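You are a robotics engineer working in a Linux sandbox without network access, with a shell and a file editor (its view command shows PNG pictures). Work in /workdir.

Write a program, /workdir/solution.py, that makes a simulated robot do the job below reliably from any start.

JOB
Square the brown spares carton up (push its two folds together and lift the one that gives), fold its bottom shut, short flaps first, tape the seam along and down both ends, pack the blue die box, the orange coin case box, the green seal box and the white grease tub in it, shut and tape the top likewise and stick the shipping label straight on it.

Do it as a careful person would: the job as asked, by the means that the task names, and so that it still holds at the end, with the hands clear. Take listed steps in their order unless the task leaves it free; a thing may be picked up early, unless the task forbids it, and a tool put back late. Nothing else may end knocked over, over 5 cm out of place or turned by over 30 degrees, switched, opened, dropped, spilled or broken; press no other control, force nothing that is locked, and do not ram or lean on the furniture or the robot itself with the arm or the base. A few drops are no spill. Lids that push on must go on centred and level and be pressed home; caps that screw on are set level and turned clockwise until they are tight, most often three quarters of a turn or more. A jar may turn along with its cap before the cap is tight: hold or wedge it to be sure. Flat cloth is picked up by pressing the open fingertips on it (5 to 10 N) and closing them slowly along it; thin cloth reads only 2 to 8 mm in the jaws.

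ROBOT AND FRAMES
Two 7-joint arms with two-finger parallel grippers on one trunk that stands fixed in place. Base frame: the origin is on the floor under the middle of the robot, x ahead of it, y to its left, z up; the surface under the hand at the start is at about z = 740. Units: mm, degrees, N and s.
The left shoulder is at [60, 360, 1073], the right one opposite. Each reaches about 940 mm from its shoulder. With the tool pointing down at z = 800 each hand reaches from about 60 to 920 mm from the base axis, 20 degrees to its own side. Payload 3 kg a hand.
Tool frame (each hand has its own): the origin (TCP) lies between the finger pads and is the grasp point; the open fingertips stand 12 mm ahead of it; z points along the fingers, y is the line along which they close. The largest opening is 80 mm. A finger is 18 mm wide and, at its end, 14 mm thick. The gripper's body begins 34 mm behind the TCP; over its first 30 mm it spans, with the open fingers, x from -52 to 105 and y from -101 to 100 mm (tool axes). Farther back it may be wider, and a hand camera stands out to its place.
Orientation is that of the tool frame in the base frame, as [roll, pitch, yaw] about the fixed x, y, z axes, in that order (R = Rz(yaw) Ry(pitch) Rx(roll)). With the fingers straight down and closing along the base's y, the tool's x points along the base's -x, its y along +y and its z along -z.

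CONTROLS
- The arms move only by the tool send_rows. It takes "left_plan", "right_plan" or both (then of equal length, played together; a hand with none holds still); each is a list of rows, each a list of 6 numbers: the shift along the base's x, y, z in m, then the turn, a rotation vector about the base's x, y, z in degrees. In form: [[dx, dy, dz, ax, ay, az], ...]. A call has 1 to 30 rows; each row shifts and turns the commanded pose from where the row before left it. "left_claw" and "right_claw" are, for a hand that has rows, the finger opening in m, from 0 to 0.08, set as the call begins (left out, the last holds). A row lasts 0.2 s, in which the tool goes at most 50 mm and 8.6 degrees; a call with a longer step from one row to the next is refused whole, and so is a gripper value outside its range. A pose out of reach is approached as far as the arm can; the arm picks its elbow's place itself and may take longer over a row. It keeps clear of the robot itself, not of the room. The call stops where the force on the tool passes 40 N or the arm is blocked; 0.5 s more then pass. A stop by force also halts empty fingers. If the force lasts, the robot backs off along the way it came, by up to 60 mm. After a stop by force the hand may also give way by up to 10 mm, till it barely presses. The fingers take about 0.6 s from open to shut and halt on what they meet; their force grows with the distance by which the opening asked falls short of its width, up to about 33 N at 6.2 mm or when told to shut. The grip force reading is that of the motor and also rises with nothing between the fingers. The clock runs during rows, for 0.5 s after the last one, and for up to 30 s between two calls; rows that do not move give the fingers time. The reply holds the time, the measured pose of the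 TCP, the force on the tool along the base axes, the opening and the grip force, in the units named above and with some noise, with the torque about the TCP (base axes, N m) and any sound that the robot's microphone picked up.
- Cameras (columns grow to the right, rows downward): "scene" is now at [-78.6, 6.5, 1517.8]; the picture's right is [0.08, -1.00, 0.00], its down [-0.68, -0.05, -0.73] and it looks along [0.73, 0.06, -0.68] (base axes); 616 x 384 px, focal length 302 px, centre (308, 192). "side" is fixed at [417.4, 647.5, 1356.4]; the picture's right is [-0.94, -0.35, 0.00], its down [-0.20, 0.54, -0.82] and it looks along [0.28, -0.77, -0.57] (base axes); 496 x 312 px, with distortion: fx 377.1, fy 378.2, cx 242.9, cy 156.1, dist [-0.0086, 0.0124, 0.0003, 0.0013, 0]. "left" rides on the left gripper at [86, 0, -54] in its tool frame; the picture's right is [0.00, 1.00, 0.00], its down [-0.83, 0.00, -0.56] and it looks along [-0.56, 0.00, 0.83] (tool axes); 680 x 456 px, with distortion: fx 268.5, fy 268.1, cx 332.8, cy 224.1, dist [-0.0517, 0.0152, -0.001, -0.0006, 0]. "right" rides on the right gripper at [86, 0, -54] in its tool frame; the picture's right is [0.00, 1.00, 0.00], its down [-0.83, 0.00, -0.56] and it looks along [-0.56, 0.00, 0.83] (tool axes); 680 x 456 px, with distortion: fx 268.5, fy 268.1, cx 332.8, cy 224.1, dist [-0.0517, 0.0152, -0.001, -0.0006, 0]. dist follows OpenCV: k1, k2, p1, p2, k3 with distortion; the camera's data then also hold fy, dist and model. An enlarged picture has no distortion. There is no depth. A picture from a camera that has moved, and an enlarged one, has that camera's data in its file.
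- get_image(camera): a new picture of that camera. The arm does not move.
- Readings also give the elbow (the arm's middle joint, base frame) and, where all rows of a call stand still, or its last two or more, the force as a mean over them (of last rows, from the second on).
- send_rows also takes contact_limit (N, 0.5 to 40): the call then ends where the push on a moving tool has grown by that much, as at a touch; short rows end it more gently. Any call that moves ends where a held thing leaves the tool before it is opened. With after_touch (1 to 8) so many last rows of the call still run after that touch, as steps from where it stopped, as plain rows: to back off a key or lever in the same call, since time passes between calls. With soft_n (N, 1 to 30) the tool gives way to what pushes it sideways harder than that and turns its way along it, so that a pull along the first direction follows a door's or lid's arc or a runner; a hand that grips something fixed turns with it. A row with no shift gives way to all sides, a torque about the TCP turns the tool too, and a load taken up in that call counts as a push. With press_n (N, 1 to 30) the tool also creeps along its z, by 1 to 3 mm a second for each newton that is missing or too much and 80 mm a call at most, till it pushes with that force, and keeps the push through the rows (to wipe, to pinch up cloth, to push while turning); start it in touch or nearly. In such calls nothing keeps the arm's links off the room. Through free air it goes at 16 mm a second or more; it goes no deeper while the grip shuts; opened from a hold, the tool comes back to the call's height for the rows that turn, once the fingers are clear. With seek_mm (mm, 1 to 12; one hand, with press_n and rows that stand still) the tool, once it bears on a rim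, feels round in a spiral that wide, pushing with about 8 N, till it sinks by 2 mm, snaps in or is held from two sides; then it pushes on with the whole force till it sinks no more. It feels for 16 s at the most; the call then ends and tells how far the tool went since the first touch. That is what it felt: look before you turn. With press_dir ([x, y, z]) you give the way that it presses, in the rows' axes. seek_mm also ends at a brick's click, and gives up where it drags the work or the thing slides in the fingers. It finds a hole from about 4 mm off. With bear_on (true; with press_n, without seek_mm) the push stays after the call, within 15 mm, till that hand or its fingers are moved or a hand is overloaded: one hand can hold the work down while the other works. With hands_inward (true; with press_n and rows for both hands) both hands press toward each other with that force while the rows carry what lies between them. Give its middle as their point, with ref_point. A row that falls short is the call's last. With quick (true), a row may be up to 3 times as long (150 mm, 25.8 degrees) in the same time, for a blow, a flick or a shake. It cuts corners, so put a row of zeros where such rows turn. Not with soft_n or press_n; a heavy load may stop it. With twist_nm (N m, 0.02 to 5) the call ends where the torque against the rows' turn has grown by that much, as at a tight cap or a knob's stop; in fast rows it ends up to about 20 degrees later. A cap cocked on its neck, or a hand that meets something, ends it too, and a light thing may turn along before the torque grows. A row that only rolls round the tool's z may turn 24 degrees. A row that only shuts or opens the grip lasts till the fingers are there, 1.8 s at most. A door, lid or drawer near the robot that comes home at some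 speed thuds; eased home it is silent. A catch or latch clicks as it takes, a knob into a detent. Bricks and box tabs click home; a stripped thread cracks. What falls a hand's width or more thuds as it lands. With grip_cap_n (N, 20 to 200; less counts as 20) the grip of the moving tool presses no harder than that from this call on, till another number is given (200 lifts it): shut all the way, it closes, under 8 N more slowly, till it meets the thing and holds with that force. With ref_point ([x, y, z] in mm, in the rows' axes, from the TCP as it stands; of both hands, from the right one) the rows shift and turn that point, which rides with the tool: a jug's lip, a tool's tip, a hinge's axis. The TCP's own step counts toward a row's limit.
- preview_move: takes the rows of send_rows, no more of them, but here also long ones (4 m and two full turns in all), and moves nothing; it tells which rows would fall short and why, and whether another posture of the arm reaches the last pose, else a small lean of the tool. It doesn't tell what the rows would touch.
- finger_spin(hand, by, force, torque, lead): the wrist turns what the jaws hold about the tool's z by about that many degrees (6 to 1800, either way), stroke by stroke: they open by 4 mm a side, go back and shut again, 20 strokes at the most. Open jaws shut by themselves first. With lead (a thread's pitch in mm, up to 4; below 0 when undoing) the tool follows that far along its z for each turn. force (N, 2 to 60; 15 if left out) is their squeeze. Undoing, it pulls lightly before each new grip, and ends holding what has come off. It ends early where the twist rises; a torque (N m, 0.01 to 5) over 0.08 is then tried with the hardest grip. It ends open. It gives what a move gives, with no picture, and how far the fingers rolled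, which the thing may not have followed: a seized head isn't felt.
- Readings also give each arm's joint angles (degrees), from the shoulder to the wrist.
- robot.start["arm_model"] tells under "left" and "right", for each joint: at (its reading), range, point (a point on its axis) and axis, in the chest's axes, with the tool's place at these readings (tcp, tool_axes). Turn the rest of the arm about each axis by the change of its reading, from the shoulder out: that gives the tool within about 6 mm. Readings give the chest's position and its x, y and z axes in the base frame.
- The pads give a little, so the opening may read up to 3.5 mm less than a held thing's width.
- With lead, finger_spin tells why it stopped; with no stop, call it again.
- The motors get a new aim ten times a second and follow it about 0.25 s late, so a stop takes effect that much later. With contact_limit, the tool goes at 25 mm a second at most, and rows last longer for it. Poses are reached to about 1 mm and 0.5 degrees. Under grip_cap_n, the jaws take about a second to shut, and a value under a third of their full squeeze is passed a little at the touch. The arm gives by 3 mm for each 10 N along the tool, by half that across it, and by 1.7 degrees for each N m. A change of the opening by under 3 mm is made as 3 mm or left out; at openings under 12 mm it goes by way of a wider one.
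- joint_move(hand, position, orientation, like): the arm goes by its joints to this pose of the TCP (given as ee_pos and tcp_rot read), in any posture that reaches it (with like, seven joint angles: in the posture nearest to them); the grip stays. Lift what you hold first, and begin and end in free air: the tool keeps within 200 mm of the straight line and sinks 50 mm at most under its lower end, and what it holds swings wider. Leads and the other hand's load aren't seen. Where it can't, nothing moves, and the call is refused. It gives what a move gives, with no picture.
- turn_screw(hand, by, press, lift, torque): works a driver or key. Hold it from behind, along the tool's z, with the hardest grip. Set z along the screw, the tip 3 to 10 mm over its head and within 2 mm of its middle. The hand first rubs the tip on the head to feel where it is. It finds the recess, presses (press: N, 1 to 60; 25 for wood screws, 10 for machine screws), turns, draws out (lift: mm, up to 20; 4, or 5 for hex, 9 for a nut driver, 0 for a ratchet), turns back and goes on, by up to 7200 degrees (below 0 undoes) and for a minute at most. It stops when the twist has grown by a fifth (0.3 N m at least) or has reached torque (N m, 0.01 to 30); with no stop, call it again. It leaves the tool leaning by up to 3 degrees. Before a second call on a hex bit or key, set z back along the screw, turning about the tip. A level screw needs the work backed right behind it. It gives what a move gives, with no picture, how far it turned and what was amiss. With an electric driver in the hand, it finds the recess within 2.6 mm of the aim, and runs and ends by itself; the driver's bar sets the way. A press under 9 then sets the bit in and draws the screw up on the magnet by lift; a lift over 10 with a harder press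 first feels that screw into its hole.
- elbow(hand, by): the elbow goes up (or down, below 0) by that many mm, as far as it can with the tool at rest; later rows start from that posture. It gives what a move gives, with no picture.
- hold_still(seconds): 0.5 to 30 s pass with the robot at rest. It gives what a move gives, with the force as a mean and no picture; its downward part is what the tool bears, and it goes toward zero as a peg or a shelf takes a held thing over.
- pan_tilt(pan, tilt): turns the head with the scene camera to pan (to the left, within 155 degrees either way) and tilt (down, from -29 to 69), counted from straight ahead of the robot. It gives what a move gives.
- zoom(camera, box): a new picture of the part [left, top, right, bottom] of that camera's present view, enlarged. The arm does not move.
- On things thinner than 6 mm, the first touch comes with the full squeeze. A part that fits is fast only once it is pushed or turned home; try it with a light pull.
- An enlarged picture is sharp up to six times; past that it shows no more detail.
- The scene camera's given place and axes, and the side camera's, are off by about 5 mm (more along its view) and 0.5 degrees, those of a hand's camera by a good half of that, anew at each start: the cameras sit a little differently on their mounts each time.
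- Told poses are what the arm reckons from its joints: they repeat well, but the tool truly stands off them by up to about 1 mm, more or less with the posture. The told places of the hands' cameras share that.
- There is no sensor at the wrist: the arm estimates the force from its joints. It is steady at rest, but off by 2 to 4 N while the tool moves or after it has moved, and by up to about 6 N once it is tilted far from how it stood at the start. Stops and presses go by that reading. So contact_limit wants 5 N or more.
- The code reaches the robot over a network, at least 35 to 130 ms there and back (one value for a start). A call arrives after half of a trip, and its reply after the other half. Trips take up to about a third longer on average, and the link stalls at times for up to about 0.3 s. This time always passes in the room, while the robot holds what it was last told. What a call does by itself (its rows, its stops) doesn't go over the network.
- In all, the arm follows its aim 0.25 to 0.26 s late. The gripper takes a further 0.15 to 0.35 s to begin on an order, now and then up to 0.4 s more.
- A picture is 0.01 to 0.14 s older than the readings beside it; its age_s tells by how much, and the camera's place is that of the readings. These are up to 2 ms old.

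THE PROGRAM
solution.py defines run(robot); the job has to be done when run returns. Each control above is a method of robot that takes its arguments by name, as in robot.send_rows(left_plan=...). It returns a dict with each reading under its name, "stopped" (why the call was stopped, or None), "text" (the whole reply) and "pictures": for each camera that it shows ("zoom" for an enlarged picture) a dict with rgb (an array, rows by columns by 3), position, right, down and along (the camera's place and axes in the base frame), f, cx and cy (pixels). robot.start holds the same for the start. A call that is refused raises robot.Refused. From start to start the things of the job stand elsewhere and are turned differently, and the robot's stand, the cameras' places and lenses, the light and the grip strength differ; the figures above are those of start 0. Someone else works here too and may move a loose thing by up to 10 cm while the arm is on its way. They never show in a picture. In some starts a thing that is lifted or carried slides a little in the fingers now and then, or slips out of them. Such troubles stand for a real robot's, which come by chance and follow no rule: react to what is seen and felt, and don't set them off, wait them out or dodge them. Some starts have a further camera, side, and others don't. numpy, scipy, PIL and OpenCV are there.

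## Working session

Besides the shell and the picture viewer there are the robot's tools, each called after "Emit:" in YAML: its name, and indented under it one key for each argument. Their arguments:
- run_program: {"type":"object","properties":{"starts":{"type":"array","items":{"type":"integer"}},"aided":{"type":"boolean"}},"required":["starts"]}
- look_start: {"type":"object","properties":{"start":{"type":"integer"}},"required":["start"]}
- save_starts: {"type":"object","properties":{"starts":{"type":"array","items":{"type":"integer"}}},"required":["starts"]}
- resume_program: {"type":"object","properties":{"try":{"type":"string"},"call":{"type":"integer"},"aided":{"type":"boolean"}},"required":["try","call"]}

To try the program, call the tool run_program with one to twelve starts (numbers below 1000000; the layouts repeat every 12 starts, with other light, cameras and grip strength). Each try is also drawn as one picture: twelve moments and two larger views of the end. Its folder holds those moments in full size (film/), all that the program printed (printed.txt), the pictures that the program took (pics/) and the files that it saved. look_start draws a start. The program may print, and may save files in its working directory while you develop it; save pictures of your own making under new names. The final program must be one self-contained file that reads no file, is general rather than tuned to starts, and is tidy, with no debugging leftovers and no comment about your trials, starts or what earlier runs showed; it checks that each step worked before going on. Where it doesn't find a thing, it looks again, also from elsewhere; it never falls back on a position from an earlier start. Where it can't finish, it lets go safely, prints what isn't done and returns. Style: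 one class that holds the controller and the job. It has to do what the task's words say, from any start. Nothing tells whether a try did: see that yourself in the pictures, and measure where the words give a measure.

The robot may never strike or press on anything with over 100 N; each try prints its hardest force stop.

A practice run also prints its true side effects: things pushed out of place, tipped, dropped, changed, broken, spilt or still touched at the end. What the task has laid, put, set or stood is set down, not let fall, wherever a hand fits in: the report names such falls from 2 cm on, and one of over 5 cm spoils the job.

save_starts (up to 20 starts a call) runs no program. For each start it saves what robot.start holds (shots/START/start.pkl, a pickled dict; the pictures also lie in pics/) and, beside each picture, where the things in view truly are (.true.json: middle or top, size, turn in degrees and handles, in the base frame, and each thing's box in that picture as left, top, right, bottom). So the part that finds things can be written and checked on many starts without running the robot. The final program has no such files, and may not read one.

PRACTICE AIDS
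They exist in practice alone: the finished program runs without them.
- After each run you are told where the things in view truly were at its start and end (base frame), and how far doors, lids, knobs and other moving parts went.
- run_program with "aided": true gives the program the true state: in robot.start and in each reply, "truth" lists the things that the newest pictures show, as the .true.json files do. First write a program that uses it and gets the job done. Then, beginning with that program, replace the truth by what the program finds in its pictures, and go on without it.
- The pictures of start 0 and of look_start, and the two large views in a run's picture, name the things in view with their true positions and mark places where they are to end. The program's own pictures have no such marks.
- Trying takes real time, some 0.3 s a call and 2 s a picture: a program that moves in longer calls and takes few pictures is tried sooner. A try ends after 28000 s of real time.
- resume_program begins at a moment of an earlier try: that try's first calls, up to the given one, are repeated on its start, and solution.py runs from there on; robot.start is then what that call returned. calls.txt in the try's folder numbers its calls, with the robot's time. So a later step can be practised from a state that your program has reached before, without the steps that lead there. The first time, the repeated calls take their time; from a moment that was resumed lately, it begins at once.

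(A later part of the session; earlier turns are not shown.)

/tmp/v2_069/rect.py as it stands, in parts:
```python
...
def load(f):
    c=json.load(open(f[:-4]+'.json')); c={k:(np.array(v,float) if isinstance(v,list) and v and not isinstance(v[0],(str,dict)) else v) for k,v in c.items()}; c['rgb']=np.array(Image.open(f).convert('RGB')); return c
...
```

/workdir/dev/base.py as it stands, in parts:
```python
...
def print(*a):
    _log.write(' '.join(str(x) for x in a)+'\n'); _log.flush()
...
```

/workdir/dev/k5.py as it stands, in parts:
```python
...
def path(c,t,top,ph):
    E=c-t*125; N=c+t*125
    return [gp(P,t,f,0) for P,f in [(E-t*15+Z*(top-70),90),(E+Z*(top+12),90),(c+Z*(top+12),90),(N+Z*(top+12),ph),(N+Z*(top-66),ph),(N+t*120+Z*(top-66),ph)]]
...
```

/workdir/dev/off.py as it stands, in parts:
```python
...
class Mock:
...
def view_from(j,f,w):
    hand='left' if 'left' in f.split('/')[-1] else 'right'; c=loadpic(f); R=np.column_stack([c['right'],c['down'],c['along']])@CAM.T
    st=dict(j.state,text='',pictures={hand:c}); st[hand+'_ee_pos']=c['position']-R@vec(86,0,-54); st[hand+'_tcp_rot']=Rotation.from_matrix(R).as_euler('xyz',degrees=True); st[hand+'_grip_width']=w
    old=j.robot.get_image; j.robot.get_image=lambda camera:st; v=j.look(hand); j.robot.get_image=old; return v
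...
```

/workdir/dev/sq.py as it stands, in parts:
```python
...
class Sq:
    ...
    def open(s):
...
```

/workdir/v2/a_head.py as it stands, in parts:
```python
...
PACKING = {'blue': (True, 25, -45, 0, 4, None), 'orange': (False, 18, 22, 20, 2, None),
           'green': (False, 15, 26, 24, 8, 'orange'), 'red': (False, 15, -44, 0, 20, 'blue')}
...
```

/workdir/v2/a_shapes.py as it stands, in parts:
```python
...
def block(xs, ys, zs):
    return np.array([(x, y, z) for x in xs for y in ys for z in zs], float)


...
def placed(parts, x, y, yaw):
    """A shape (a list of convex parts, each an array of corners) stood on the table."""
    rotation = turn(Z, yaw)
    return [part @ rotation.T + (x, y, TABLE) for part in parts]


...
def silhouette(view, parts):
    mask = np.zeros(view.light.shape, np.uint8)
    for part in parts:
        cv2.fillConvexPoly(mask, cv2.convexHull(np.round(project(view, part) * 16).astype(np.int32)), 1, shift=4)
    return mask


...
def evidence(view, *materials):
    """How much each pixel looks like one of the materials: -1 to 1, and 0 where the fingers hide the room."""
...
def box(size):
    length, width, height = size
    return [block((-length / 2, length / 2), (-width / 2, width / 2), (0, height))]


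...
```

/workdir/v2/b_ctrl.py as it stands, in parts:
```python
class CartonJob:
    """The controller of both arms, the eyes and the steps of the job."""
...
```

```bash
cd /workdir; ls runs/072_start39*/pics | tail -22; ls runs/072_start43*/pics | tail -12; cat v2/c_eyes.py; cat v2/a_shapes.py
```

```text
234_left.json
234_left.png
235_right.json
235_right.png
243_left.json
243_left.png
244_right.json
244_right.png
248_left.json
248_left.png
262_left.json
262_left.png
264_left.json
264_left.png
266_left.json
266_left.png
268_left.json
268_left.png
271_left.json
271_left.png
272_scene.json
272_scene.png
271_left.json
271_left.png
273_left.json
273_left.png
275_left.json
275_left.png
277_left.json
277_left.png
280_left.json
280_left.png
281_scene.json
281_scene.png

    # ------------------------------------------------------------------ eyes

    def look(self, hand):
        """A picture of a hand's camera: its place, and its colours as logarithms relative to the table's."""
        picture = self.call('get_image', camera=hand)['pictures'][hand]
        axes = np.column_stack([picture['right'], picture['down'], picture['along']])
        focal, centre = vec(picture['f'], picture.get('fy', picture['f'])), vec(picture['cx'], picture['cy'])
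        lens = np.array([[focal[0], 0, centre[0]], [0, focal[1], centre[1]], [0, 0, 1]])
        rgb = cv2.undistort(np.asarray(picture['rgb'], np.float32), lens, vec(*picture.get('dist', [0] * 5)))
        logs = np.log(cv2.GaussianBlur(rgb, (0, 0), 0.7) + 6)
        tones = logs[..., 0] - logs[..., 1], logs[..., 2] - logs[..., 1], logs.mean(axis=2)
        view = SimpleNamespace(origin=picture['position'] + axes @ self.mount[hand], axes=axes, focal=focal,
                               centre=centre, rgb=rgb, light=tones[2], hand=self.pose(hand))
        point, rotation = view.hand
        gap = self.opening(hand) / 2
        finger = np.vstack([block((-11, 11), (gap - 1, gap + 16), (12,)), block((-13, 13), (gap + 2, gap + 28), (-34,))])
        parts = [finger, finger * (1, -1, 1), block((-22, 22), (-100, 100), (-33, -40))]
        view.open = silhouette(view, [part @ rotation.T + point for part in parts]) == 0
        grid = block(range(600, 950, 8), range(-650, 450, 8), (TABLE,))
        values = np.column_stack([sample(view, tone, grid) for tone in tones])
        grey = values[np.abs(values[:, :2] - self.table_tone[hand][:2]).max(axis=1) < 0.16]
        if len(grey) > 300:
            self.table_tone[hand] = np.median(grey, axis=0)
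        view.red, view.blue, view.light = (tone - np.float32(base) for tone, base in zip(tones, self.table_tone[hand]))
        return view

    def calibrate(self, hand, view):
        """Finds how the camera sits on its mount, from the outlines of the black pads of the open fingers."""
        point, rotation = view.hand
        slopes = [cv2.Sobel(cv2.GaussianBlur(view.light, (0, 0), 1), -1, *order) / 8 for order in ((1, 0), (0, 1))]
        outline = np.array([(9, 0.5, 9.2), (9, 9.8, 9.2), (9, 9.8, -5.8), (-9, 9.8, -5.8), (-9, 1, -5.8)])
        outline[:, 1] += self.opening(hand) / 2
        expected, found, reach = [], [], 40
        for side in (1, -1):
            corners = project(view, outline * (1, side, 1) @ rotation.T + point)
            votes = 0
            for first, last in zip(corners, corners[1:]):
                outward = side * unit(last - first)[::-1] * (1, -1)
                contrast = np.clip(slopes[0] * outward[0] + slopes[1] * outward[1], -0.12, 0.12).astype(np.float32)
                for pixel in np.linspace(first, last, 14)[1:-1]:
                    votes = votes + cv2.getRectSubPix(contrast, (2 * reach + 1,) * 2, tuple(map(float, pixel)))
            peak = np.unravel_index(np.argmax(cv2.GaussianBlur(votes, (0, 0), 0.8)), votes.shape)
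            expected.append(corners.mean(axis=0) - view.centre)
            found.append(expected[-1] + peak[::-1] - reach)
        depth = (rotation @ outline.mean(axis=0) + point - view.origin) @ view.axes[:, 2]
        true_depth = depth * (expected[0] - expected[1])[0] / (found[0] - found[1])[0]
        aside = (np.mean(expected, axis=0) * depth - np.mean(found, axis=0) * true_depth) / view.focal
        offset = vec(*aside, depth - true_depth)
        if abs((found[0] - found[1])[1]) > 6 or np.abs(offset).max() > 15:
            return None
        self.mount[hand] = offset
        return offset

    @staticmethod
    def edge_in(view):
        """Where the table's front edge passes the work place, or None."""
        xs, ys = np.arange(440, 700.0), np.arange(WORK_Y - 500, WORK_Y + 200, 10.0)
        grid = block(xs, ys, (TABLE,)).reshape(len(xs), len(ys), 3)
        table = cv2.blur(np.nan_to_num(sample(view, evidence(view, 'table'), grid)), (1, 15))
        step = table[16:] - table[:-16]

        def strength(row, slope):
            rows = np.clip(row + np.round(slope * (ys - WORK_Y)).astype(int), 0, len(step) - 1)
            return step[rows, range(len(ys))].mean()

        best, row = max((strength(row, slope), row) for row in range(len(step)) for slope in np.linspace(-0.1, 0.1, 21))
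        return xs[row + 8] if best > 0.6 else None

    @staticmethod
    def search(views, seeds, materials, shape, yaws, least, within, scatter=0):
        """Fits the shape to the materials, on a patch of the material seeds: (grade, x, y, yaw), grade 0 if none."""
        maps = [filled(np.maximum(filled(evidence(view, seeds), seeds in GOODS), evidence(view, *materials))) * view.open
                for view in views]
        middles = [part.mean(axis=0) for part in shape]
        offsets = block((0, -scatter, scatter), (0, -scatter, scatter), (0,)) if scatter else [np.zeros(3)]
        points = [point for point in blobs(views[0], evidence(views[0], seeds), TABLE + middles[0][2], least) if within(point)]
        results = [(0, 0, 0, 0)]
        for point in points[:3]:
            starts = [(*(point + offset - turn(Z, yaw) @ middle)[:2], yaw) for yaw in yaws for middle in middles for offset in offsets]
            start = max(starts, key=lambda start: covered(views, maps, placed(shape, *start)))
            values, grade = fit(views, maps, lambda *place: placed(shape, *place), start, (8, 8, 8))
            parts = placed(shape, *values)
            if (covered(views, [evidence(view, seeds) > 0 for view in views], parts) > 40
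                    and all(covered(views, maps, [part]) > 40 for part in parts)):
                results.append((grade, *values))
        return max(results)

    def find(self, what, hand, spots, finder):
        """Looks down from each of the spots in turn (None: from where the hand is) till finder has a result."""
        for spot in spots:
            if spot is not None:
                self.swing(hand, spot, 180, claw=80)
            result = finder(self.look(hand))
            if result is not None:
                return result
        raise RuntimeError(f'cannot find the {what}')

    def survey(self):
        """Calibrates the hands' cameras and finds the table's edge, the label, the carton and the goods."""
        spots = {hand: [vec(650 + dx, WORK_Y + 280 * side + dy, TABLE + 320 + dz)
                        for dx, dy, dz in ((0, 0, 0), (60, -90 * side, -20), (-50, 70 * side, 30), (70, 90 * side, -40))]
                 for hand, side in HANDS.items()}
        self.move({hand: [(at_height(self.aim[hand][0], TABLE + 320), None), (spots[hand][0], DOWN)] for hand in HANDS},
                  claws=dict.fromkeys(HANDS, 80), rest=2)
        for hand in HANDS:
            spots[hand][0] = None
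            self.find('pads of the fingers', hand, spots[hand], lambda view: self.calibrate(hand, view))
        self.edge = self.find('edge of the table', 'right', spots['right'], self.edge_in)
        self.see_flat(spots['right'])
        self.carton_block = 75, (376, 252, 12)
        self.overview = self.look('left')
        self.label = self.find('label', 'left', spots['left'], self.label_in)
        for colour in GOODS:
            self.see_goods(colour, spots['left'])

    def on_table(self, point):
        return self.edge - 10 < point[0] < self.edge + 420

    def see_flat(self, spots):
        def finder(view):
            grade, *place = self.search([view], 'card', ['card'], FLAT, range(-150, -29, 10), 20000, self.on_table)
            return place if grade > 0.85 else None

        x, y, self.yaw = self.find('flat carton', 'right', spots, finder)
        self.mid = vec(x, y, TABLE)

    def label_in(self, view):
        """The point on the label's middle line where its stiff end begins, and the way that it points."""
        grade, x, y, yaw = self.search([view], 'white', ['white'], label(LABEL_HEIGHT), range(-60, 61, 15), 3000,
                                       lambda point: self.on_table(point) and -200 < point[1] < 450)
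        way = heading(wrap(yaw, 180))
        return (vec(x, y, LABEL_HEIGHT) - LABEL_FOLD * way, way) if grade > 0.8 else None

    def watch(self, height):
        """Takes both hands to either side of the carton, above height, and returns their views."""
        self.home(*HANDS, claw=80, then={hand: at_height(self.mid + vec(-20, 185 * side, 0), height + 85)
                                         for hand, side in HANDS.items()})
        self.views = [self.look(hand) for hand in HANDS]
        return self.views

    def see_carton(self, views, shape, extras=(), steps=()):
        """Fits shape(*extras) to the card in the views; on success moves mid and yaw and returns the extras."""
        maps = [filled(evidence(view, 'card', 'tape')) * view.open for view in views]
        for dx, dy, turned in ((0, 0, 0), (0, 70, 25), (0, -70, -25), (70, 0, -25), (-70, 0, 25), (0, 0, 60), (0, 0, -60)):
            start = self.mid[0] + dx, self.mid[1] + dy, self.yaw + turned, *extras
            values, grade = fit(views, maps, lambda x, y, yaw, *more: placed(shape(*more), x, y, yaw), start, (12, 12, 5, *steps))
            self.last = grade
            if grade > 0.8:
                self.mid, self.yaw = vec(*values[:2], TABLE), self.yaw + wrap(values[2] - self.yaw, 180)
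                return list(values[3:])
        return None

    def see_standing(self, rim, short=0, long=0):
        """Measures the standing carton and returns the angles of its long flaps; it must be as expected."""
        for lift in (0, 70):
            views = self.watch(rim + FLAP * cos(short if abs(long) > 45 else 0) + lift)
            if long == 90:
                angles = self.see_carton(views, lambda: standing(rim, 90, 90, 90))
            else:
                angles = self.see_carton(views, lambda *angles: standing(rim, short, *angles), (long, long, 0), (8, 8, 6))
            if angles is not None:
                self.flaps = angles[:2]
                return self.flaps
        raise RuntimeError('the carton does not stand as it should')

    def handle_in_hand(self):
        """Measures how far the gun has pivoted and slid along the fingers; False if its handle is not where it should be.

        A handle that has pivoted right up to the camera darkens the top of the picture, the farther the closer it is.
        """
        view = self.look('right')
        point, rotation = view.hand
        middle = np.log(view.rgb[:340, int(view.centre[0]) - 20:int(view.centre[0]) + 20, 0].mean(axis=1) + 6)
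        dark_rows = np.argmax(middle[6:] - middle[:-6]) + 3
        if dark_rows > 150 and middle[dark_rows + 2] - middle[:dark_rows - 3].mean() > 0.8:
            self.gun_droop, self.gun_shift[2] = np.interp(dark_rows, [170, 295], [13.2, 18.2]), 1.5
            return True
        slope = np.gradient(cv2.GaussianBlur(view.rgb[..., 0] - view.rgb[..., 1], (0, 0), 1), axis=1)
        rows, edges = np.linspace(10, 280, 46), []
        for side in (1, -1):
            sharpness = np.sqrt(np.maximum(side * slope, 0))
            ends = view.centre[0] - side * vec(135, 75)
            for reach, step in ((95, 1.5), (2, 0.2)):
                options = ends + block(span(-reach, reach, step), span(-reach, reach, step) * 0.6, (0,))[:, :2]
                columns = np.linspace(*options.T, len(rows)).T
                scores = map_coordinates(sharpness, [np.broadcast_to(rows, columns.shape), columns], order=1).mean(axis=1)
                ends = options[np.argmax(scores)]
            edges.append(ends)
        rays = [view.axes @ np.append((vec(column, row) - view.centre) / view.focal, 1)
                for column, row in zip(np.mean(edges, axis=0), rows[[0, -1]])]
        depths = HANDLE_WIDTH * view.focal[0] / (edges[1] - edges[0])
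        x, _, z = ((view.origin + rays * depths[:, None] - point) @ rotation).T
        line = np.polyfit(x, z, 1)
        droop, depth = -np.degrees(np.arctan(line[0])), line[1] + 13.5
        sound = -10 < droop < 20 and abs(depth) < 14
        self.gun_droop, self.gun_shift[2] = (droop, depth) if sound else (15, 0)
        return sound


def ramp(value, no, yes):
    """Evidence from -1, where value reaches no, to 1, where it reaches yes."""
    return np.clip(2 * (value - no) / (yes - no) - 1, -1, 1)


def block(xs, ys, zs):
    return np.array([(x, y, z) for x in xs for y in ys for z in zs], float)


def drum(x, y, radius, zs):
    return np.array([(x + radius * cos(a), y + radius * sin(a), z) for a in range(0, 360, 15) for z in zs])


def placed(parts, x, y, yaw):
    """A shape (a list of convex parts, each an array of corners) stood on the table."""
    rotation = turn(Z, yaw)
    return [part @ rotation.T + (x, y, TABLE) for part in parts]


def project(view, points):
    local = (points - view.origin) @ view.axes
    return local[..., :2] / np.maximum(local[..., 2:], 5) * view.focal + view.centre


def back_project(view, pixel, z):
    ray = view.axes @ np.append((pixel - view.centre) / view.focal, 1)
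    return view.origin + ray * (z - view.origin[2]) / min(ray[2], -1e-3)


def silhouette(view, parts):
    mask = np.zeros(view.light.shape, np.uint8)
    for part in parts:
        cv2.fillConvexPoly(mask, cv2.convexHull(np.round(project(view, part) * 16).astype(np.int32)), 1, shift=4)
    return mask


def sample(view, image, points):
    """The image's values at the points, and NaN where the view doesn't show them."""
    columns, rows = np.moveaxis(np.round(project(view, points)).astype(int), -1, 0)
    height, width = image.shape
    inside = (0 <= rows) & (rows < height) & (0 <= columns) & (columns < width)
    rows, columns = rows.clip(0, height - 1), columns.clip(0, width - 1)
    return np.where(inside & view.open[rows, columns], image[rows, columns], np.nan)


def evidence(view, *materials):
    """How much each pixel looks like one of the materials: -1 to 1, and 0 where the fingers hide the room."""
    red, blue, light = view.red, view.blue, view.light
    tests = {
        'table': lambda: [ramp(np.hypot(red, blue), 0.2, 0.1), ramp(light, 0.6, 0.4), ramp(light, -1.0, -0.7)],
        'card': lambda: [ramp(red - blue, 0.18, 0.42), ramp(red, 0.03, 0.15), ramp(blue, -0.03, -0.15), ramp(red, 0.75, 0.6)],
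        'tape': lambda: [ramp(blue, -0.45, -0.62), ramp(red, 0.25, 0.35), ramp(red, 0.75, 0.6)],
        'white': lambda: [ramp(light, 0.35, 0.65), ramp(red - blue, 0.35, 0.2)],
        'blue': lambda: [ramp(blue, 0.14, 0.3), ramp(red, 0.02, -0.1)],
        'green': lambda: [ramp(red, -0.1, -0.24), ramp(blue - 0.4 * np.maximum(red, -1.2), -0.03, -0.09)],
        'orange': lambda: [ramp(red + 0.25 * np.maximum(blue, -1), 0.29, 0.37), ramp(blue + 0.22 * red, 0, -0.06)],
        'red': lambda: [ramp(red, 0.45, 0.8), ramp(blue, -0.5, -0.3)],
    }
    return np.max([np.min(tests[material](), axis=0) for material in materials], axis=0) * view.open


def filled(image, convex=False):
    """The evidence with its creases and holes closed over; if convex, each patch is filled to its hull."""
    image = cv2.morphologyEx(image, cv2.MORPH_CLOSE, np.ones((5, 5), np.uint8))
    patches = np.zeros(image.shape, np.uint8)
    for outline in cv2.findContours((image > 0).astype(np.uint8), cv2.RETR_EXTERNAL, cv2.CHAIN_APPROX_SIMPLE)[0]:
        cv2.fillPoly(patches, [cv2.convexHull(outline) if convex else outline], 1)
    image[cv2.erode(patches, np.ones((3, 3), np.uint8)) > 0] = 1
    return image


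def covered(views, maps, parts):
    """The sum of the maps inside the silhouettes of the parts."""
    return sum(float(image[silhouette(view, parts).view(bool)].sum()) for view, image in zip(views, maps))


def fit(views, maps, shape, start, steps):
    """Varies the arguments of shape till its silhouettes cover the most evidence.

    Returns them, and a grade up to 1 that tells how well the inside differs from the surroundings.
    """
    soft = [cv2.GaussianBlur(image, (0, 0), 1.2) for image in maps]
    best = vec(*start)
    for scale in (1, 0.25):
        simplex = np.vstack([best, best + np.diag(steps) * scale])
        best = minimize(lambda values: -covered(views, soft, shape(*values)), best, method='Nelder-Mead',
                        options={'initial_simplex': simplex, 'xatol': 0.15, 'fatol': np.inf, 'maxfev': 400}).x
    inside, around, hidden = [], [], 0
    for view, image in zip(views, maps):
        mask = silhouette(view, shape(*best))
        near, far = (cv2.dilate(mask, np.ones((size, size), np.uint8)) for size in (5, 11))
        inside += list(image[(mask > 0) & view.open])
        around += list(image[(far > near) & view.open])
        hidden += np.count_nonzero(mask[~view.open])
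    seen = min(len(inside), len(around)) > 60 and hidden < 0.6 * len(inside)
    grade = (np.mean(inside) - np.mean(around)) / 2 if seen else 0
    return best, grade


def blobs(view, image, z, least):
    """The middles of the patches of evidence that would cover at least so many mm2 at height z, largest first."""
    mask = cv2.morphologyEx((image > 0).astype(np.uint8), cv2.MORPH_CLOSE, np.ones((5, 5), np.uint8))
    _, _, stats, middles = cv2.connectedComponentsWithStats(mask)
    found = []
    for pixels, middle in zip(stats[1:, cv2.CC_STAT_AREA], middles[1:]):
        point, beside, below = (back_project(view, middle + step, z) for step in ((0, 0), (1, 0), (0, 1)))
        area = pixels * np.linalg.norm(np.cross(beside - point, below - point))
        if area > least and pixels > 25:
            found.append((area, point))
    return [point for _, point in sorted(found, key=lambda patch: -patch[0])]


FLAT = [block((-LENGTH / 2 - 2, LENGTH / 2 + WIDTH + 2), (-HEIGHT / 2 - FLAP, HEIGHT / 2 + FLAP), (2, 9))]
GUN = [block((-GUN_HANDLE, 10), (-9.6, 9.6), (13, 45.2)), drum(73, 26.5, 36, (58,))]
FLIPPED_GUN = [block((-GUN_HANDLE, -5), (-9.6, 9.6), (13, 45.2)),
               np.array([corner for corner in drum(73, -26.5, 54, (56,)) if corner[1] < -40])]
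LID = [drum(0, 0, 24.5, (29, 38))]
TUBS = [[drum(0, 0, 24, (0, 38))], [drum(0, 0, 24, (-19, 19)) @ turn(X, 90) + 24 * Z]]


def label(z):
    return [block((-LABEL_LENGTH / 2, LABEL_LENGTH / 2), (-LABEL_WIDTH / 2, LABEL_WIDTH / 2), (z - TABLE,))]


def tube(lean):
    """The opened carton, lying on a long wall."""
    corners = block((-LENGTH / 2 - BOARD, LENGTH / 2 + BOARD), (-HEIGHT / 2 - FLAP, HEIGHT / 2 + FLAP), (0, WIDTH + 2 * BOARD))
    return [corners + corners[:, 2:] * vec(sin(lean), 0, cos(lean) - 1)]


def standing(rim, short, left, right, shear=0):
    """The standing carton, out of square by shear, with its short, left and right flaps leaning in by these angles."""
    length, width, rim = LENGTH / 2 + BOARD, WIDTH / 2 + BOARD, rim - TABLE
    parts = [block((-length, length), (-width, width), (0, rim))]
    for side, angle in ((1, left), (-1, right)):
        flap = block((2 - LENGTH / 2, LENGTH / 2 - 2), (0, BOARD), (0, FLAP)) @ turn(X, angle).T
        parts.append((flap + (0, WIDTH / 2, rim)) * (1, side, 1))
        flap = block((0, BOARD), (2 - WIDTH / 2, WIDTH / 2 - 2), (0, FLAP)) @ turn(Y, -short).T
        parts.append((flap + (LENGTH / 2, 0, rim - BOARD)) * (side, 1, 1))
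    return [part + part[:, 1:2] * vec(sin(shear), cos(shear) - 1, 0) for part in parts]


def box(size):
    length, width, height = size
    return [block((-length / 2, length / 2), (-width / 2, width / 2), (0, height))]


def cloud(xs, ys, zs):
    """Points about 10 mm apart that fill a block."""
    return block(*(span(*limits, 10) for limits in (xs, ys, zs)))


HAND = np.vstack([cloud((-24, 24), (-101, 101), (-94, -34)), cloud((-52, 52), (-45, 45), (-200, -50)),
                  cloud((24, 106), (-22, 22), (-76, -36))])


def fingers(opening):
    """Points that fill both fingers, in the tool's axes."""
    points = cloud((-9, 9), (opening / 2, opening / 2 + 14), (-34, 12))
    points[:, 1] += np.interp(points[:, 2], [-34, -8], [12, 0])
    return np.vstack([points, points * (1, -1, 1)])


def hits(points, things, margin):
    """Whether any of the points lies within margin of one of the things that stand on the table."""
    for thing in things:
        local = (points - thing.point) @ turn(Z, thing.yaw)
        if (np.abs(local) < np.multiply(thing.size, (0.5, 0.5, 1)) + margin).all(axis=1).any():
            return True
    return False
```

```bash
cd /workdir; ls runs/072_start39*/pics | grep left.png | tail -8;  ls runs/072_start43*/pics | grep left.png | tail -9; cat dev/off.py; cat dev/mont.py; cat v2/truth.py
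```

```text
234_left.png
243_left.png
248_left.png
262_left.png
264_left.png
266_left.png
268_left.png
271_left.png
248_left.png
250_left.png
252_left.png
257_left.png
271_left.png
273_left.png
275_left.png
277_left.png
280_left.png
import sys,glob,json,pickle,time,numpy as np,cv2
src=''.join(open(f).read() for p in 'abcdefg' for f in sorted(glob.glob(f'/workdir/v2/{p}_*.py')))
exec(src)
np.set_printoptions(precision=1,suppress=True,linewidth=200)
class Mock:
    def __init__(s,k):
        s.start=pickle.load(open(f'/workdir/shots/{k}/start.pkl','rb')); s.T={}
        for f in glob.glob(f'/workdir/shots/{k}/pics/*.true.json'):
            for t in json.load(open(f))['things']: s.T[t['name']]=t
    def get_image(s,camera): return dict(s.start,text='')
def draw(view,shapes,rgb=None):
    im=np.clip(np.exp(np.dstack([view.light+view.red*2/3-view.blue/3,view.light-(view.red+view.blue)/3,view.light+view.blue*2/3-view.red/3]))*95-6,0,255).astype(np.uint8).copy()
    im[~view.open]//=2
    for p in shapes:
        cs,_=cv2.findContours(silhouette(view,p),cv2.RETR_LIST,cv2.CHAIN_APPROX_NONE); cv2.drawContours(im,cs,-1,(255,0,255),1)
    return im
from PIL import Image
def loadpic(f):
    c=json.load(open(f[:-4]+'.json')); c={k:(np.array(v,float) if isinstance(v,list) and v and not isinstance(v[0],(str,dict)) else v) for k,v in c.items()}; c['rgb']=np.array(Image.open(f).convert('RGB')); return c
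CAM=np.column_stack([[0,1,0],[-.8278,0,-.561],[-.561,0,.8278]])
def view_from(j,f,w):
    hand='left' if 'left' in f.split('/')[-1] else 'right'; c=loadpic(f); R=np.column_stack([c['right'],c['down'],c['along']])@CAM.T
    st=dict(j.state,text='',pictures={hand:c}); st[hand+'_ee_pos']=c['position']-R@vec(86,0,-54); st[hand+'_tcp_rot']=Rotation.from_matrix(R).as_euler('xyz',degrees=True); st[hand+'_grip_width']=w
    old=j.robot.get_image; j.robot.get_image=lambda camera:st; v=j.look(hand); j.robot.get_image=old; return v
def sheet(ims,cols,scale=1,out='/tmp/m.png'):
    ims=[cv2.resize(i,None,fx=scale,fy=scale,interpolation=cv2.INTER_AREA) for i in ims]; ims+=[ims[0]*0]*(-len(ims)%cols)
    Image.fromarray(np.vstack([np.hstack(ims[i:i+cols]) for i in range(0,len(ims),cols)])).save(out)
import sys
from PIL import Image, ImageDraw
out=sys.argv[1]; cols=int(sys.argv[2]); sc=float(sys.argv[3]); fs=sys.argv[4:]
ims=[]
for f in fs:
    r=f.endswith(':r'); f=f[:-2] if r else f
    m=Image.open(f).convert('RGB')
    if r: m=m.rotate(180)
    m=m.resize((int(m.width*sc),int(m.height*sc)),Image.LANCZOS); ImageDraw.Draw(m).text((3,3),f.split('/')[-1],fill=(255,255,0)); ims.append(m)
w=max(m.width for m in ims);h=max(m.height for m in ims)
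W=Image.new('RGB',(w*cols,h*((len(ims)+cols-1)//cols)))
for i,m in enumerate(ims): W.paste(m,((i%cols)*w,(i//cols)*h))
W.save(out)

GUN_GRIP=58
_log=open('log.txt','w')
def say(*a):
    _log.write(' '.join(str(x) for x in a)+'\n'); _log.flush()
np.set_printoptions(precision=1,suppress=True,linewidth=200)
KNOWN=('time:','chest','head pan','left joints allow','right joints allow','stops so far','heard')+tuple(h+k for h in('left_','right_') for k in('ee_pos','tcp_rot','ft_force','moment','grip_width','grasp_force','joint angles','elbow:','mean force'))
import sys
class Dev(CartonJob):
    loud=True
    def __init__(s,robot):
        s.T={}; s.n=0; s.cams={}; super().__init__(robot); s.take(robot.start)
    def take(s,d):
        for c,p in (d.get('pictures') or {}).items(): s.cams[c]=p
        for x in d.get('truth') or []: s.T[x['name'].replace('brown spares ','')]=dict(x,t=s.n)
    def call(s,name,**kw):
        s.n+=1; d=super().call(name,**kw); s.take(d)
        if name not in('get_image','zoom','preview_move'):
            odd=[l for l in d['text'].split('\n') if not l.startswith(KNOWN)]
            if (odd or d['stopped']) and 'as much as was asked' not in str(odd): say('   !!',s.n,str(odd or d['stopped'])[:200])
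        return d
    def move(s,paths,**kw):
        k=len(s.heard); ok=super().move(paths,**kw)
        if s.loud or not ok:
            f=sys._getframe(1)
            while f.f_code.co_name in('go','shift','grip'): f=f.f_back
            o=[]
            for h in paths:
                e=s.pose(h)[0]-s.aim[h][0]; o.append(f"{h[0]}{s.pose(h)[0].round().astype(int)}"+(f" e{e}" if np.abs(e).max()>2 else '')+(f" F{s.force(h).round().astype(int)}" if np.abs(s.force(h)).max()>3.5 else '')+f" w{s.opening(h):.0f}")
            say(f"#{s.n} {s.state['time']:.0f}s {f.f_code.co_name[:12]}",*o,s.heard[k:].replace('heard: ',''))
        return ok
    def q(s,*hs):
        for h in hs or HANDS: say('   q',h,np.round(s.state[h+'_joint angles']).astype(int))
    def pic(s,c='scene'): return s.call('get_image',camera=c)['pictures'][c]
    def peek(s,c,P,r):
        if c in HANDS:
            p,R=s.pose(c); A=R@np.column_stack([[0,1,0],[-.828,0,-.561],[-.561,0,.828]]); k=dict(position=p+R@vec(86,0,-54),right=A[:,0],down=A[:,1],along=A[:,2],f=268.5,cx=332.8,cy=224.1); W,H=680,456
        else:
            k=s.cams.get(c) or s.pic(c); H,W=k['rgb'].shape[:2]
        d=np.array(P,float)-k['position']; z=d@k['along']; u=k['cx']+k['f']*(d@k['right'])/z; v=k['cy']+k['f']*(d@k['down'])/z
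        half=min(W/2,k['f']*r/z); hh=half*H/W; u=np.clip(u,half,W-half); v=np.clip(v,hh,H-hh)
        return s.call('zoom',camera=c,box=[int(u-half),int(v-hh),int(u+half),int(v+hh)])
    def tell(s):
        t=s.T.get('carton',{}); say('   carton',t.get('centre'),'yaw',t.get('yaw'),'tilt',t.get('tilt'),t.get('t'),'|',' '.join(f"{''.join(w[0] for w in n.split()[1:])}={x['now']:.0f}"+('' if x['t']>=s.n-1 else '?') for n,x in sorted(s.T.items(),key=lambda kv:kv[0].split()[::-1]) if 'now' in x and abs(x['now'])>1.5 and n!='carton back wall'))
    NM={'blue':'blue die box','orange':'orange coin case box','green':'green seal box','red':'white grease tub'}
    def fresh(s,name):
        t=s.T.get(name); return t if t and t['t']>=s.n-1 else None
    def see_goods(s,colour,*a,**k):
        g=super().see_goods(colour,*a,**k); t=s.fresh(s.NM[colour])
        say('  see',colour,g.point[:2],'%.0f'%g.yaw,'' if g.flat else g.size,'g',*['%.2f'%x for x in s.last],*(['err',(g.point-t['centre'])[:2],'%.0f'%wrap(g.yaw-t['yaw'],180)*(colour!='red'),'tilt %s'%t['tilt'] if t['tilt'] else ''] if t else [])); return g
    def see_flat(s,*a):
        super().see_flat(*a); t=s.fresh('carton'); say('  flat',s.mid[:2],'%.1f'%s.yaw,*(['err',(s.mid-t['centre'])[:2],'%.1f'%wrap(s.yaw-t['yaw'],180)] if t else []))
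    def label_in(s,view):
        r=super().label_in(view); t=s.fresh('shipping label')
        if r and t: say('  label',r[0],'%.1f'%bearing(r[1]),'err',r[0]+19*r[1]-t['centre'],'%.1f'%wrap(bearing(r[1])-t['yaw']-90,180))
        return r
    def label_on_carton(s,*a):
        r=super().label_on_carton(*a); t=s.fresh('shipping label')
        if r: say('  label on: u %.0f v %.0f angle %.1f'%((r[0]-s.mid)@s.along,(r[0]-s.mid)@s.across,r[1]),t and (r[0]-t['centre'],wrap(t['yaw']+90-s.yaw,180),t['tilt'],t['foot_top_z']))
        return r
    def see_carton(s,views,shape,*a):
        r=super().see_carton(views,shape,*a); t=s.fresh('carton'); o=[]
        if t:
            f=at_height(t['centre'],TABLE); y=s.yaw+wrap(t['yaw']-s.yaw,180); d=s.mid-f
            o=['err u %.1f v %.1f yaw %.1f'%(d@heading(y),abs(d@heading(y+90))-76.7*(shape is not tube),s.yaw-y)]
        say('  carton',s.mid[:2],'%.1f'%s.yaw,r and np.array(r),'grade %.2f'%s.last,*o)
        if t: s.tell()
        return r
    def see_gun(s,*a):
        p,y=super().see_gun(*a); t=s.fresh('red tape gun')
        say('  gun',p[:2],'%.1f'%y,'g%.2f'%s.last+' FLIPPED'*s.gun_flipped,*(['err',(p-GUN_GRIP*heading(t['yaw'])-t['handles'][0])[:2],'%.1f'%wrap(y-t['yaw'])] if t else [])); return p,y
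    def handle_in_hand(j):
        r=super().handle_in_hand(); t=j.fresh('red tape gun'); o=[]
        if t:
            p,R=j.pose('right'); h=R.T@(vec(*t['handles'][0])-p); c=R.T@(vec(*t['centre'])-p); d=np.degrees(np.arctan2(c[2]-h[2],h[0]-c[0])); o=['true %.1f'%d,h-turn(Y,d)@vec(GUN_GRIP,0,0)]
        say('  in hand %.1f'%j.gun_droop,j.gun_shift,*o); return r
    def listen(s,k):
        n=s.heard.count('rip'); r=super().listen(k); say('  listen',k,n,r)
        if k=='near end': s.q('right')
        return r
    def tape_seen(s,*a):
        r=super().tape_seen(*a); say('  cover',r,np.round(np.array(s.last)*100).tolist()); return r
    def in_carton(s,view,c):
        r=super().in_carton(view,c); t=s.fresh(s.NM[c]); d=t and vec(*t['centre'])-s.mid
        say('  in carton',c,r and np.array(r),t and (vec(d@s.along,d@s.across),t['foot_top_z'],t['tilt'],round(wrap(t['yaw']-s.yaw,180)))); return r
import pickle,base64,traceback
def work(robot,first=0,last=99,state=None,loud=True):
    j=Dev(robot); j.loud=loud
    if state: vars(j).update(pickle.loads(base64.b64decode(state)))
    if state and first<8 and first!=5: j.overview=j.look('left')
    try:
        for i,(name,step) in list(enumerate(j.steps()))[first:last+1]:
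            pickle.dump({k:v for k,v in vars(j).items() if k not in('robot','state','overview','views','T','cams','loud')},open(f'cp{i}.pkl','wb'))
            say(f'== {i} {name} @{j.n} {j.state["time"]:.0f}s'); step()
        j.home(*HANDS); say('== done',j.state['time'])
    except Exception:
        say(traceback.format_exc()[-700:]); j.pic()
    return j
```

```bash
cd /workdir; rm -f /tmp/m.png; A=$(ls -d runs/072_start39*); B=$(ls -d runs/072_start43*); python3 dev/mont.py /tmp/m.png 2 1 $A/pics/262_left.png $B/pics/271_left.png
```

```text
(no output)
```

View /tmp/m.png

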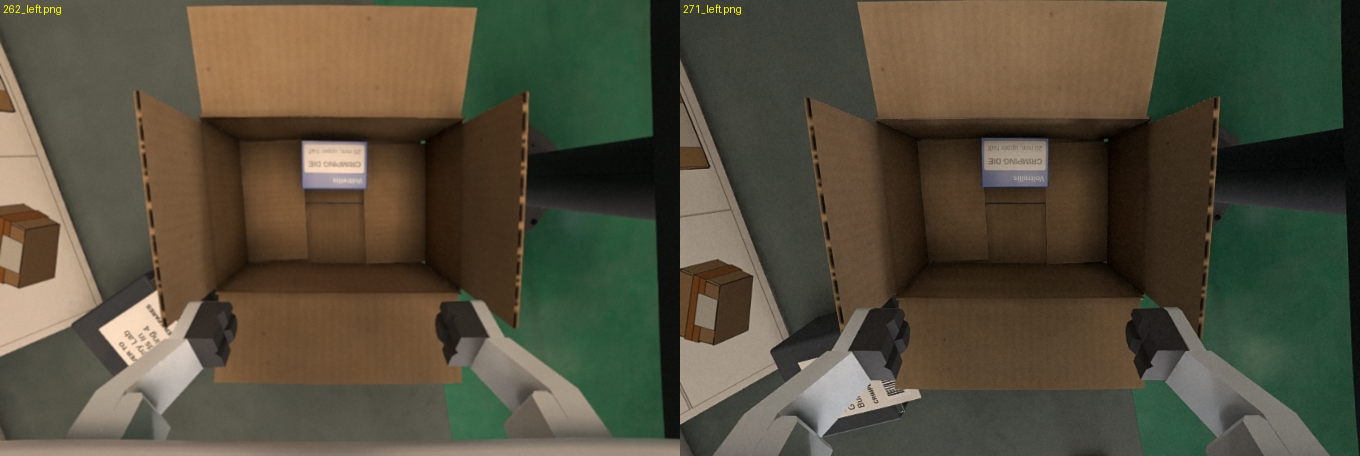

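```bash
cd /workdir; cat > dev/inc.py <<'EOF'
exec(open('/workdir/dev/off.py').read())
import re,os
# tones of goods inside the carton, for all in-carton pictures
for d in sorted(glob.glob('/workdir/runs/072_start*')+glob.glob('/workdir/runs/069_start*')):
    if not os.path.exists(d+'/cp8.pkl') and not os.path.exists(d+'/cp7.pkl'): continue
    j=CartonJob(Mock(0)); vars(j).update(pickle.load(open(d+'/cp7.pkl','rb')))
    out=[]
    for f in sorted(glob.glob(d+'/pics/*_left.png'),key=lambda f:int(f.split('/')[-1][:3])):
        c=json.load(open(f[:-4]+'.json')); p=np.array(c['position'])
        if abs(c['right'][0])>0.8 and np.linalg.norm((p-j.mid)[:2])<110 and 1040<p[2]<1090:
            t0=j.table_tone['left'].copy()
            v=view_from(j,f,80)
            m=(v.blue-0.0>0.1)&(v.red<0.15)&(silhouette(v,placed([block((-40,40),(-75,-20),(43,))],*j.mid[:2],j.yaw))>0)
            if m.sum()>100: out.append('%s n%d r%.2f/%.2f b%.2f/%.2f tone%s'%(f.split('/')[-1][:3],m.sum(),*np.percentile(v.red[m],(25,50)),*np.percentile(v.blue[m],(50,75)),np.round((j.table_tone['left']-t0)*100)))
            if out: break
    print(d.split('/')[-1],out)
EOF
python3 dev/inc.py
```

```text
069_start24 ['240 n1722 r-0.13/-0.00 b0.31/0.48 tone[ 0. -0.  0.]']
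069_start25 ['277 n1779 r-0.12/0.00 b0.29/0.46 tone[ 0. -0.  4.]']
069_start26 ['240 n1778 r-0.09/0.01 b0.27/0.39 tone[ 1. -0.  6.]']
069_start27 ['238 n1767 r-0.19/-0.02 b0.34/0.51 tone[ 1. -1. -3.]']
069_start28 ['263 n1786 r-0.14/-0.01 b0.31/0.49 tone[ 0. -0. 17.]']
069_start30 ['280 n1850 r-0.04/0.02 b0.26/0.38 tone[ 0. -0. 13.]']
069_start32 ['271 n1711 r-0.05/0.02 b0.25/0.36 tone[ 0. -1. -0.]']
069_start33 ['263 n1799 r-0.18/-0.04 b0.34/0.49 tone[ 1. -1.  9.]']
069_start35 ['237 n1883 r-0.06/0.02 b0.26/0.38 tone[ 1. -1.  6.]']
072_start25 ['261 n1788 r-0.11/-0.00 b0.29/0.46 tone[0. 0. 5.]']
072_start26 ['239 n1780 r-0.09/0.01 b0.27/0.39 tone[ 1. -0.  3.]']
072_start31 ['239 n1818 r-0.14/-0.01 b0.31/0.48 tone[ 1. -1.  1.]']
072_start37 ['258 n1812 r-0.18/-0.04 b0.32/0.51 tone[ 0. -0.  8.]']
072_start38 ['241 n1870 r-0.05/0.03 b0.25/0.36 tone[ 1. -1. -3.]']
072_start39 ['262 n1624 r0.05/0.06 b0.20/0.23 tone[ 1. -0.  9.]']
072_start40 ['314 n1824 r-0.14/-0.01 b0.30/0.47 tone[ 0. -0. 15.]']
072_start41 ['237 n1761 r-0.15/-0.01 b0.30/0.47 tone[ 1. -0.  6.]']
072_start42 ['332 n1713 r-0.05/0.02 b0.25/0.35 tone[ 0. -1.  6.]']
072_start43 ['271 n1611 r0.04/0.06 b0.20/0.23 tone[ 0.  0. -3.]']
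072_start44 ['267 n1832 r-0.07/0.01 b0.26/0.39 tone[ 0. -1.  7.]']
```

```bash
cd /workdir; cat > dev/inc.py <<'EOF'
exec(open('/workdir/dev/off.py').read())
import re,os
# tones of goods inside the carton, for all in-carton pictures
for d in sorted(glob.glob('/workdir/runs/072_start*')+glob.glob('/workdir/runs/069_start*')):
    if not os.path.exists(d+'/cp7.pkl'): continue
    j=CartonJob(Mock(0)); vars(j).update(pickle.load(open(d+'/cp7.pkl','rb')))
    out=[]; k=0; prev=None
    for f in sorted(glob.glob(d+'/pics/*_left.png'),key=lambda f:int(f.split('/')[-1][:3])):
        c=json.load(open(f[:-4]+'.json')); p=np.array(c['position'])
        if abs(c['right'][0])>0.8 and np.linalg.norm((p-j.mid)[:2])<110 and 1040<p[2]<1090:
            v=view_from(j,f,80)
            fl=silhouette(v,placed([block((-100,-50),(-60,60),(3,))],*j.mid[:2],j.yaw))>0
            if k==0:
                m=(v.blue>0.1)&(v.red<0.15)&(silhouette(v,placed([block((-40,40),(-75,-20),(43,))],*j.mid[:2],j.yaw))>0)
                if m.sum()<100: continue
                m&=v.blue>np.percentile(v.blue[m],60)
                out.append('in r%.2f b%.2f floor r%.2f b%.2f'%(np.median(v.red[m]),np.median(v.blue[m]),np.median(v.red[fl]),np.median(v.blue[fl])))
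                w=view_from(j,prev,80); g=j.goods['blue']
                m=(w.blue>0.1)&(silhouette(w,placed(box(g.size),*g.point[:2],g.yaw))>0)
                if m.sum()>50:
                    m&=w.blue>np.percentile(w.blue[m],60)
                    out.append('| table r%.2f b%.2f |'%(np.median(w.red[m]),np.median(w.blue[m])))
            k+=1
            inside=silhouette(v,placed([block((-100,100),(-75,75),(43,))],*j.mid[:2],j.yaw))>0
            out.append('/'.join('%d'%((evidence(v,c)>0)&inside).sum() for c in PACKING))
        prev=f
    print(d.split('/')[-1],*out)
EOF
python3 dev/inc.py
```

```text
069_start24 in r-0.20 b0.53 floor r0.30 b-0.27 | table r-0.85 b0.74 | 682/284/18/0 869/2040/18/36 958/2265/24/33 943/437/1417/0 927/493/1417/34 170/649/1443/2842
069_start25 in r-0.18 b0.52 floor r0.29 b-0.26 | table r-0.58 b0.68 | 669/76/15/0 790/53/16/0 669/1880/0/14 767/371/1799/25 104/514/1795/2799
069_start26 in r-0.12 b0.43 floor r0.29 b-0.26 | table r-1.04 b0.77 | 615/109/7/0 770/1868/10/167 839/164/1581/0 769/192/1535/0 826/205/1614/0 69/28/1343/242
069_start27 in r-0.25 b0.56 floor r0.30 b-0.28 | table r-0.89 b0.76 | 790/448/13/0 976/2487/19/269 1066/826/1556/0 1001/727/1502/0 363/906/1536/3
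069_start28 in r-0.21 b0.54 floor r0.29 b-0.25 | table r-0.74 b0.72 | 788/15/5/0 904/1794/7/10 962/231/1534/0 246/345/1543/2822
069_start30 in r-0.06 b0.41 floor r0.29 b-0.25 | table r-0.85 b0.75 | 458/32/16/0 681/1823/14/42 600/144/1391/0 176/283/1333/2841
069_start32 in r-0.07 b0.40 floor r0.29 b-0.25 | table r-0.82 b0.74 | 461/7/10/0 657/1581/5/64 676/187/1377/0 246/255/1408/2562
069_start33 in r-0.23 b0.54 floor r0.29 b-0.26 | table r-0.74 b0.73 | 878/124/10/0 987/2017/8/102 1053/476/1228/0 288/568/1215/2827
069_start35 in r-0.08 b0.41 floor r0.29 b-0.26 | table r-0.98 b0.75 | 557/102/10/0 689/1810/13/25 735/185/1569/0 287/211/1579/2928
072_start25 in r-0.17 b0.52 floor r0.29 b-0.26 | table r-0.72 b0.72 | 687/57/12/0 816/1870/17/46 837/179/1246/0 211/357/1127/2915
072_start26 in r-0.12 b0.42 floor r0.29 b-0.26 | table r-1.14 b0.78 | 611/67/6/0 769/1942/8/114 753/385/1495/41 225/479/1547/2856
072_start31 in r-0.20 b0.53 floor r0.29 b-0.26 | table r-0.78 b0.73 | 747/80/10/0 979/1818/12/19 991/171/1636/0 206/286/1620/2954
072_start37 in r-0.24 b0.56 floor r0.29 b-0.25 | table r-0.80 b0.71 | 903/40/11/0 1024/1848/12/97 1020/208/1580/0 264/246/1573/2814
072_start38 in r-0.06 b0.39 floor r0.29 b-0.26 | table r-0.79 b0.74 | 501/148/8/1 580/2062/12/75 602/526/1077/19 198/661/1053/2818
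072_start39 in r0.05 b0.25 floor r0.29 b-0.26 | table r-0.77 b0.73 | 0/22/7/0
072_start40 in r-0.18 b0.52 floor r0.29 b-0.26 | table r-0.67 b0.72 | 731/122/8/0 901/1905/9/36 912/119/1461/0 217/281/1481/2843
072_start41 in r-0.20 b0.52 floor r0.29 b-0.25 | table r-0.56 b0.67 | 767/0/4/0 869/1663/12/58 934/49/1265/0 197/152/1253/2746
072_start42 in r-0.07 b0.39 floor r0.29 b-0.26 | table r-0.93 b0.76 | 484/43/6/0 716/1736/9/54 724/139/1365/0 234/229/1385/2755
072_start43 in r0.03 b0.25 floor r0.30 b-0.28 | table r-0.65 b0.72 | 0/391/13/0
072_start44 in r-0.10 b0.42 floor r0.29 b-0.25 | table r-0.86 b0.76 | 612/9/7/0 793/1721/10/70 814/357/1370/40 269/368/1426/2918
```

```bash
cd /workdir; for s in 31 37 44; do dev/lg 072_start$s 10 all | cut -c1-140 | head -48; echo; done
```

```text
== 10 stick the label on @316 718s
#317 720s swing l[ 720   29 1000] w80 
  label [836.9  30.6 815. ] 2.5 err [ 0.9 -0.5  0. ] -0.5
#319 723s home r[ 519 -490 1080] w80 
#321 732s push_aside l[685 -73 950] w80 
#322 736s home l[ 520  268 1081] w80 r[ 521 -490 1081] w80 
#323 739s home l[631 -34 928] w80 r[ 631 -404  928] w80 
  carton [ 621.5 -213. ] -13.2 [] grade 0.91 err u -4.9 v 0.2 yaw -0.2
   carton [609.0, -289.0, 792.0] yaw 167.0 tilt 90 325 | bbf=90 fbf=90 lbf=90? rbf=90? btf=90 ftf=90 ltf=91 rtf=90 lw=88 rw=88
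#326 741s swing l[ 720   31 1000] w80 
  label [837.2  30.5 815. ] 2.5 err [ 1.2 -0.7  0. ] -0.5
#328 743s home r[ 519 -489 1080] w80 
#329 748s draw_label l[813  31 831] w60 
#330 750s draw_label l[813  31 831] w0 
#331 754s draw_label l[713  26 972] F[ 1 -1 -4] w0 
#332 757s lay_label l[ 618 -174  964] w0 
#334 766s lay_label l[ 595 -169  873] w0 
#335 767s lay_label l[ 595 -169  873] w14 
#336 772s lay_label l[ 528 -152  923] e[1.9 2.3 0. ] w14 
#337 776s home l[ 520  272 1081] e[0.4 2.1 1.3] w80 r[ 521 -490 1080] w80 
#338 778s home l[603 -28 971] w80 r[ 601 -398  972] w80 
#341 780s home r[ 519 -490 1081] w80 
#343 792s regrip_label l[ 603  -28 1031] w80 
#344 794s regrip_label l[ 603  -28 1031] w0 
#345 798s lay_label l[ 617 -177  961] w0 
#347 807s lay_label l[ 595 -172  871] w0 
#348 808s lay_label l[ 595 -172  871] w14 
#349 813s lay_label l[ 527 -155  921] w14 
#350 817s home l[ 522  269 1079] w80 r[ 521 -490 1079] w80 
#351 820s home l[601 -28 972] w80 r[ 602 -399  972] w80 
#354 822s home r[ 519 -490 1080] w80 
#356 833s regrip_label l[ 601  -29 1032] w80 
#357 835s regrip_label l[ 601  -29 1032] w0 
#358 839s lay_label l[ 616 -177  963] w0 
#360 848s lay_label l[ 594 -172  872] w0 
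#361 850s lay_label l[ 594 -172  872] w14 
#362 854s lay_label l[ 526 -155  922] w14 
#363 858s home l[ 520  270 1080] w80 r[ 520 -490 1080] w80 
#364 861s home l[603 -28 971] w80 r[ 601 -398  971] w80 
#367 863s home r[ 519 -491 1079] w80 
#369 874s regrip_label l[ 602  -28 1031] w80 
#370 876s regrip_label l[ 602  -28 1031] w0 
#371 880s lay_label l[ 617 -176  962] w0 
#373 889s lay_label l[ 595 -172  871] w0 
#374 891s lay_label l[ 595 -172  871] w14 
#375 895s lay_label l[ 527 -155  921] w14 
#376 899s home l[ 522  270 1080] w80 r[ 520 -490 1081] w80 
#377 902s home l[601 -28 971] w80 r[ 602 -398  971] w80 

== 10 stick the label on @336 778s
#337 779s swing l[ 720   53 1000] w80 
  label [872.9  54.1 815. ] -4.2 err [ 0.8 -1.3  0. ] -0.2
#339 782s home r[ 521 -490 1080] w80 
#341 790s push_aside l[736 -71 949] w80 
#342 794s home l[ 520  271 1080] w80 r[ 520 -490 1080] w80 
#343 798s home l[682 -36 929] w80 r[ 682 -406  929] w80 
  carton [ 676.1 -211.8] -11.4 [] grade 0.90 err u -5.3 v 0.3 yaw 1.6
   carton [664.0, -288.0, 792.0] yaw 167.0 tilt 90 345 | bbf=90 fbf=90 lbf=90? rbf=90? btf=90 ftf=90 ltf=91 rtf=90 lw=88 rw=88
#346 800s swing l[ 720   54 1001] w80 
  label [873.1  54.2 815. ] -4.0 err [ 1.1 -1.2  0. ] -0.0
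#348 802s home r[ 519 -490 1081] w80 
#349 807s draw_label l[849  56 832] w60 
#350 809s draw_label l[848  56 832] w0 
#351 814s draw_label l[748  64 973] w0 
#352 817s lay_label l[ 669 -175  964] w0 
#354 826s lay_label l[ 646 -170  874] w0 
#355 827s lay_label l[ 646 -170  874] w14 
#356 832s lay_label l[ 578 -156  924] w14 
#357 836s home l[ 519  270 1081] w80 r[ 521 -490 1079] w80 
#358 840s home l[656 -27 971] w80 r[ 656 -396  971] w80 
#361 842s swing l[ 720   55 1000] w80 
#363 844s swing l[ 670  125 1050] w80 
#365 846s swing l[ 700  -15 1050] w80 
on.py", line 1503, in stick_label
RuntimeError: cannot find the label

== 10 stick the label on @360 795s
#361 796s swing l[ 720  150 1000] w80 
  label [816.9 150.1 815. ] 3.4 err [-2.1  0.2  0. ] 0.4
#363 800s home r[ 521 -489 1080] w80 
#364 805s draw_label l[792 148 830] w60 
#365 807s draw_label l[793 149 831] w0 
#366 812s draw_label l[692 143 971] w0 
#367 814s lay_label l[641 -70 963] w0 
#369 823s lay_label l[618 -66 873] w0 
#370 825s lay_label l[619 -66 873] w14 
#371 829s lay_label l[550 -51 922] w14 
#372 834s home l[ 520  270 1080] w80 r[ 519 -492 1080] w80 
#373 836s home l[628  78 971] w80 r[ 628 -292  971] w80 
#376 838s swing l[ 720  151 1000] w80 
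#378 840s swing l[ 670  220 1050] w80 
#380 842s swing l[ 700   80 1050] w80 
on.py", line 1503, in stick_label
RuntimeError: cannot find the label
```

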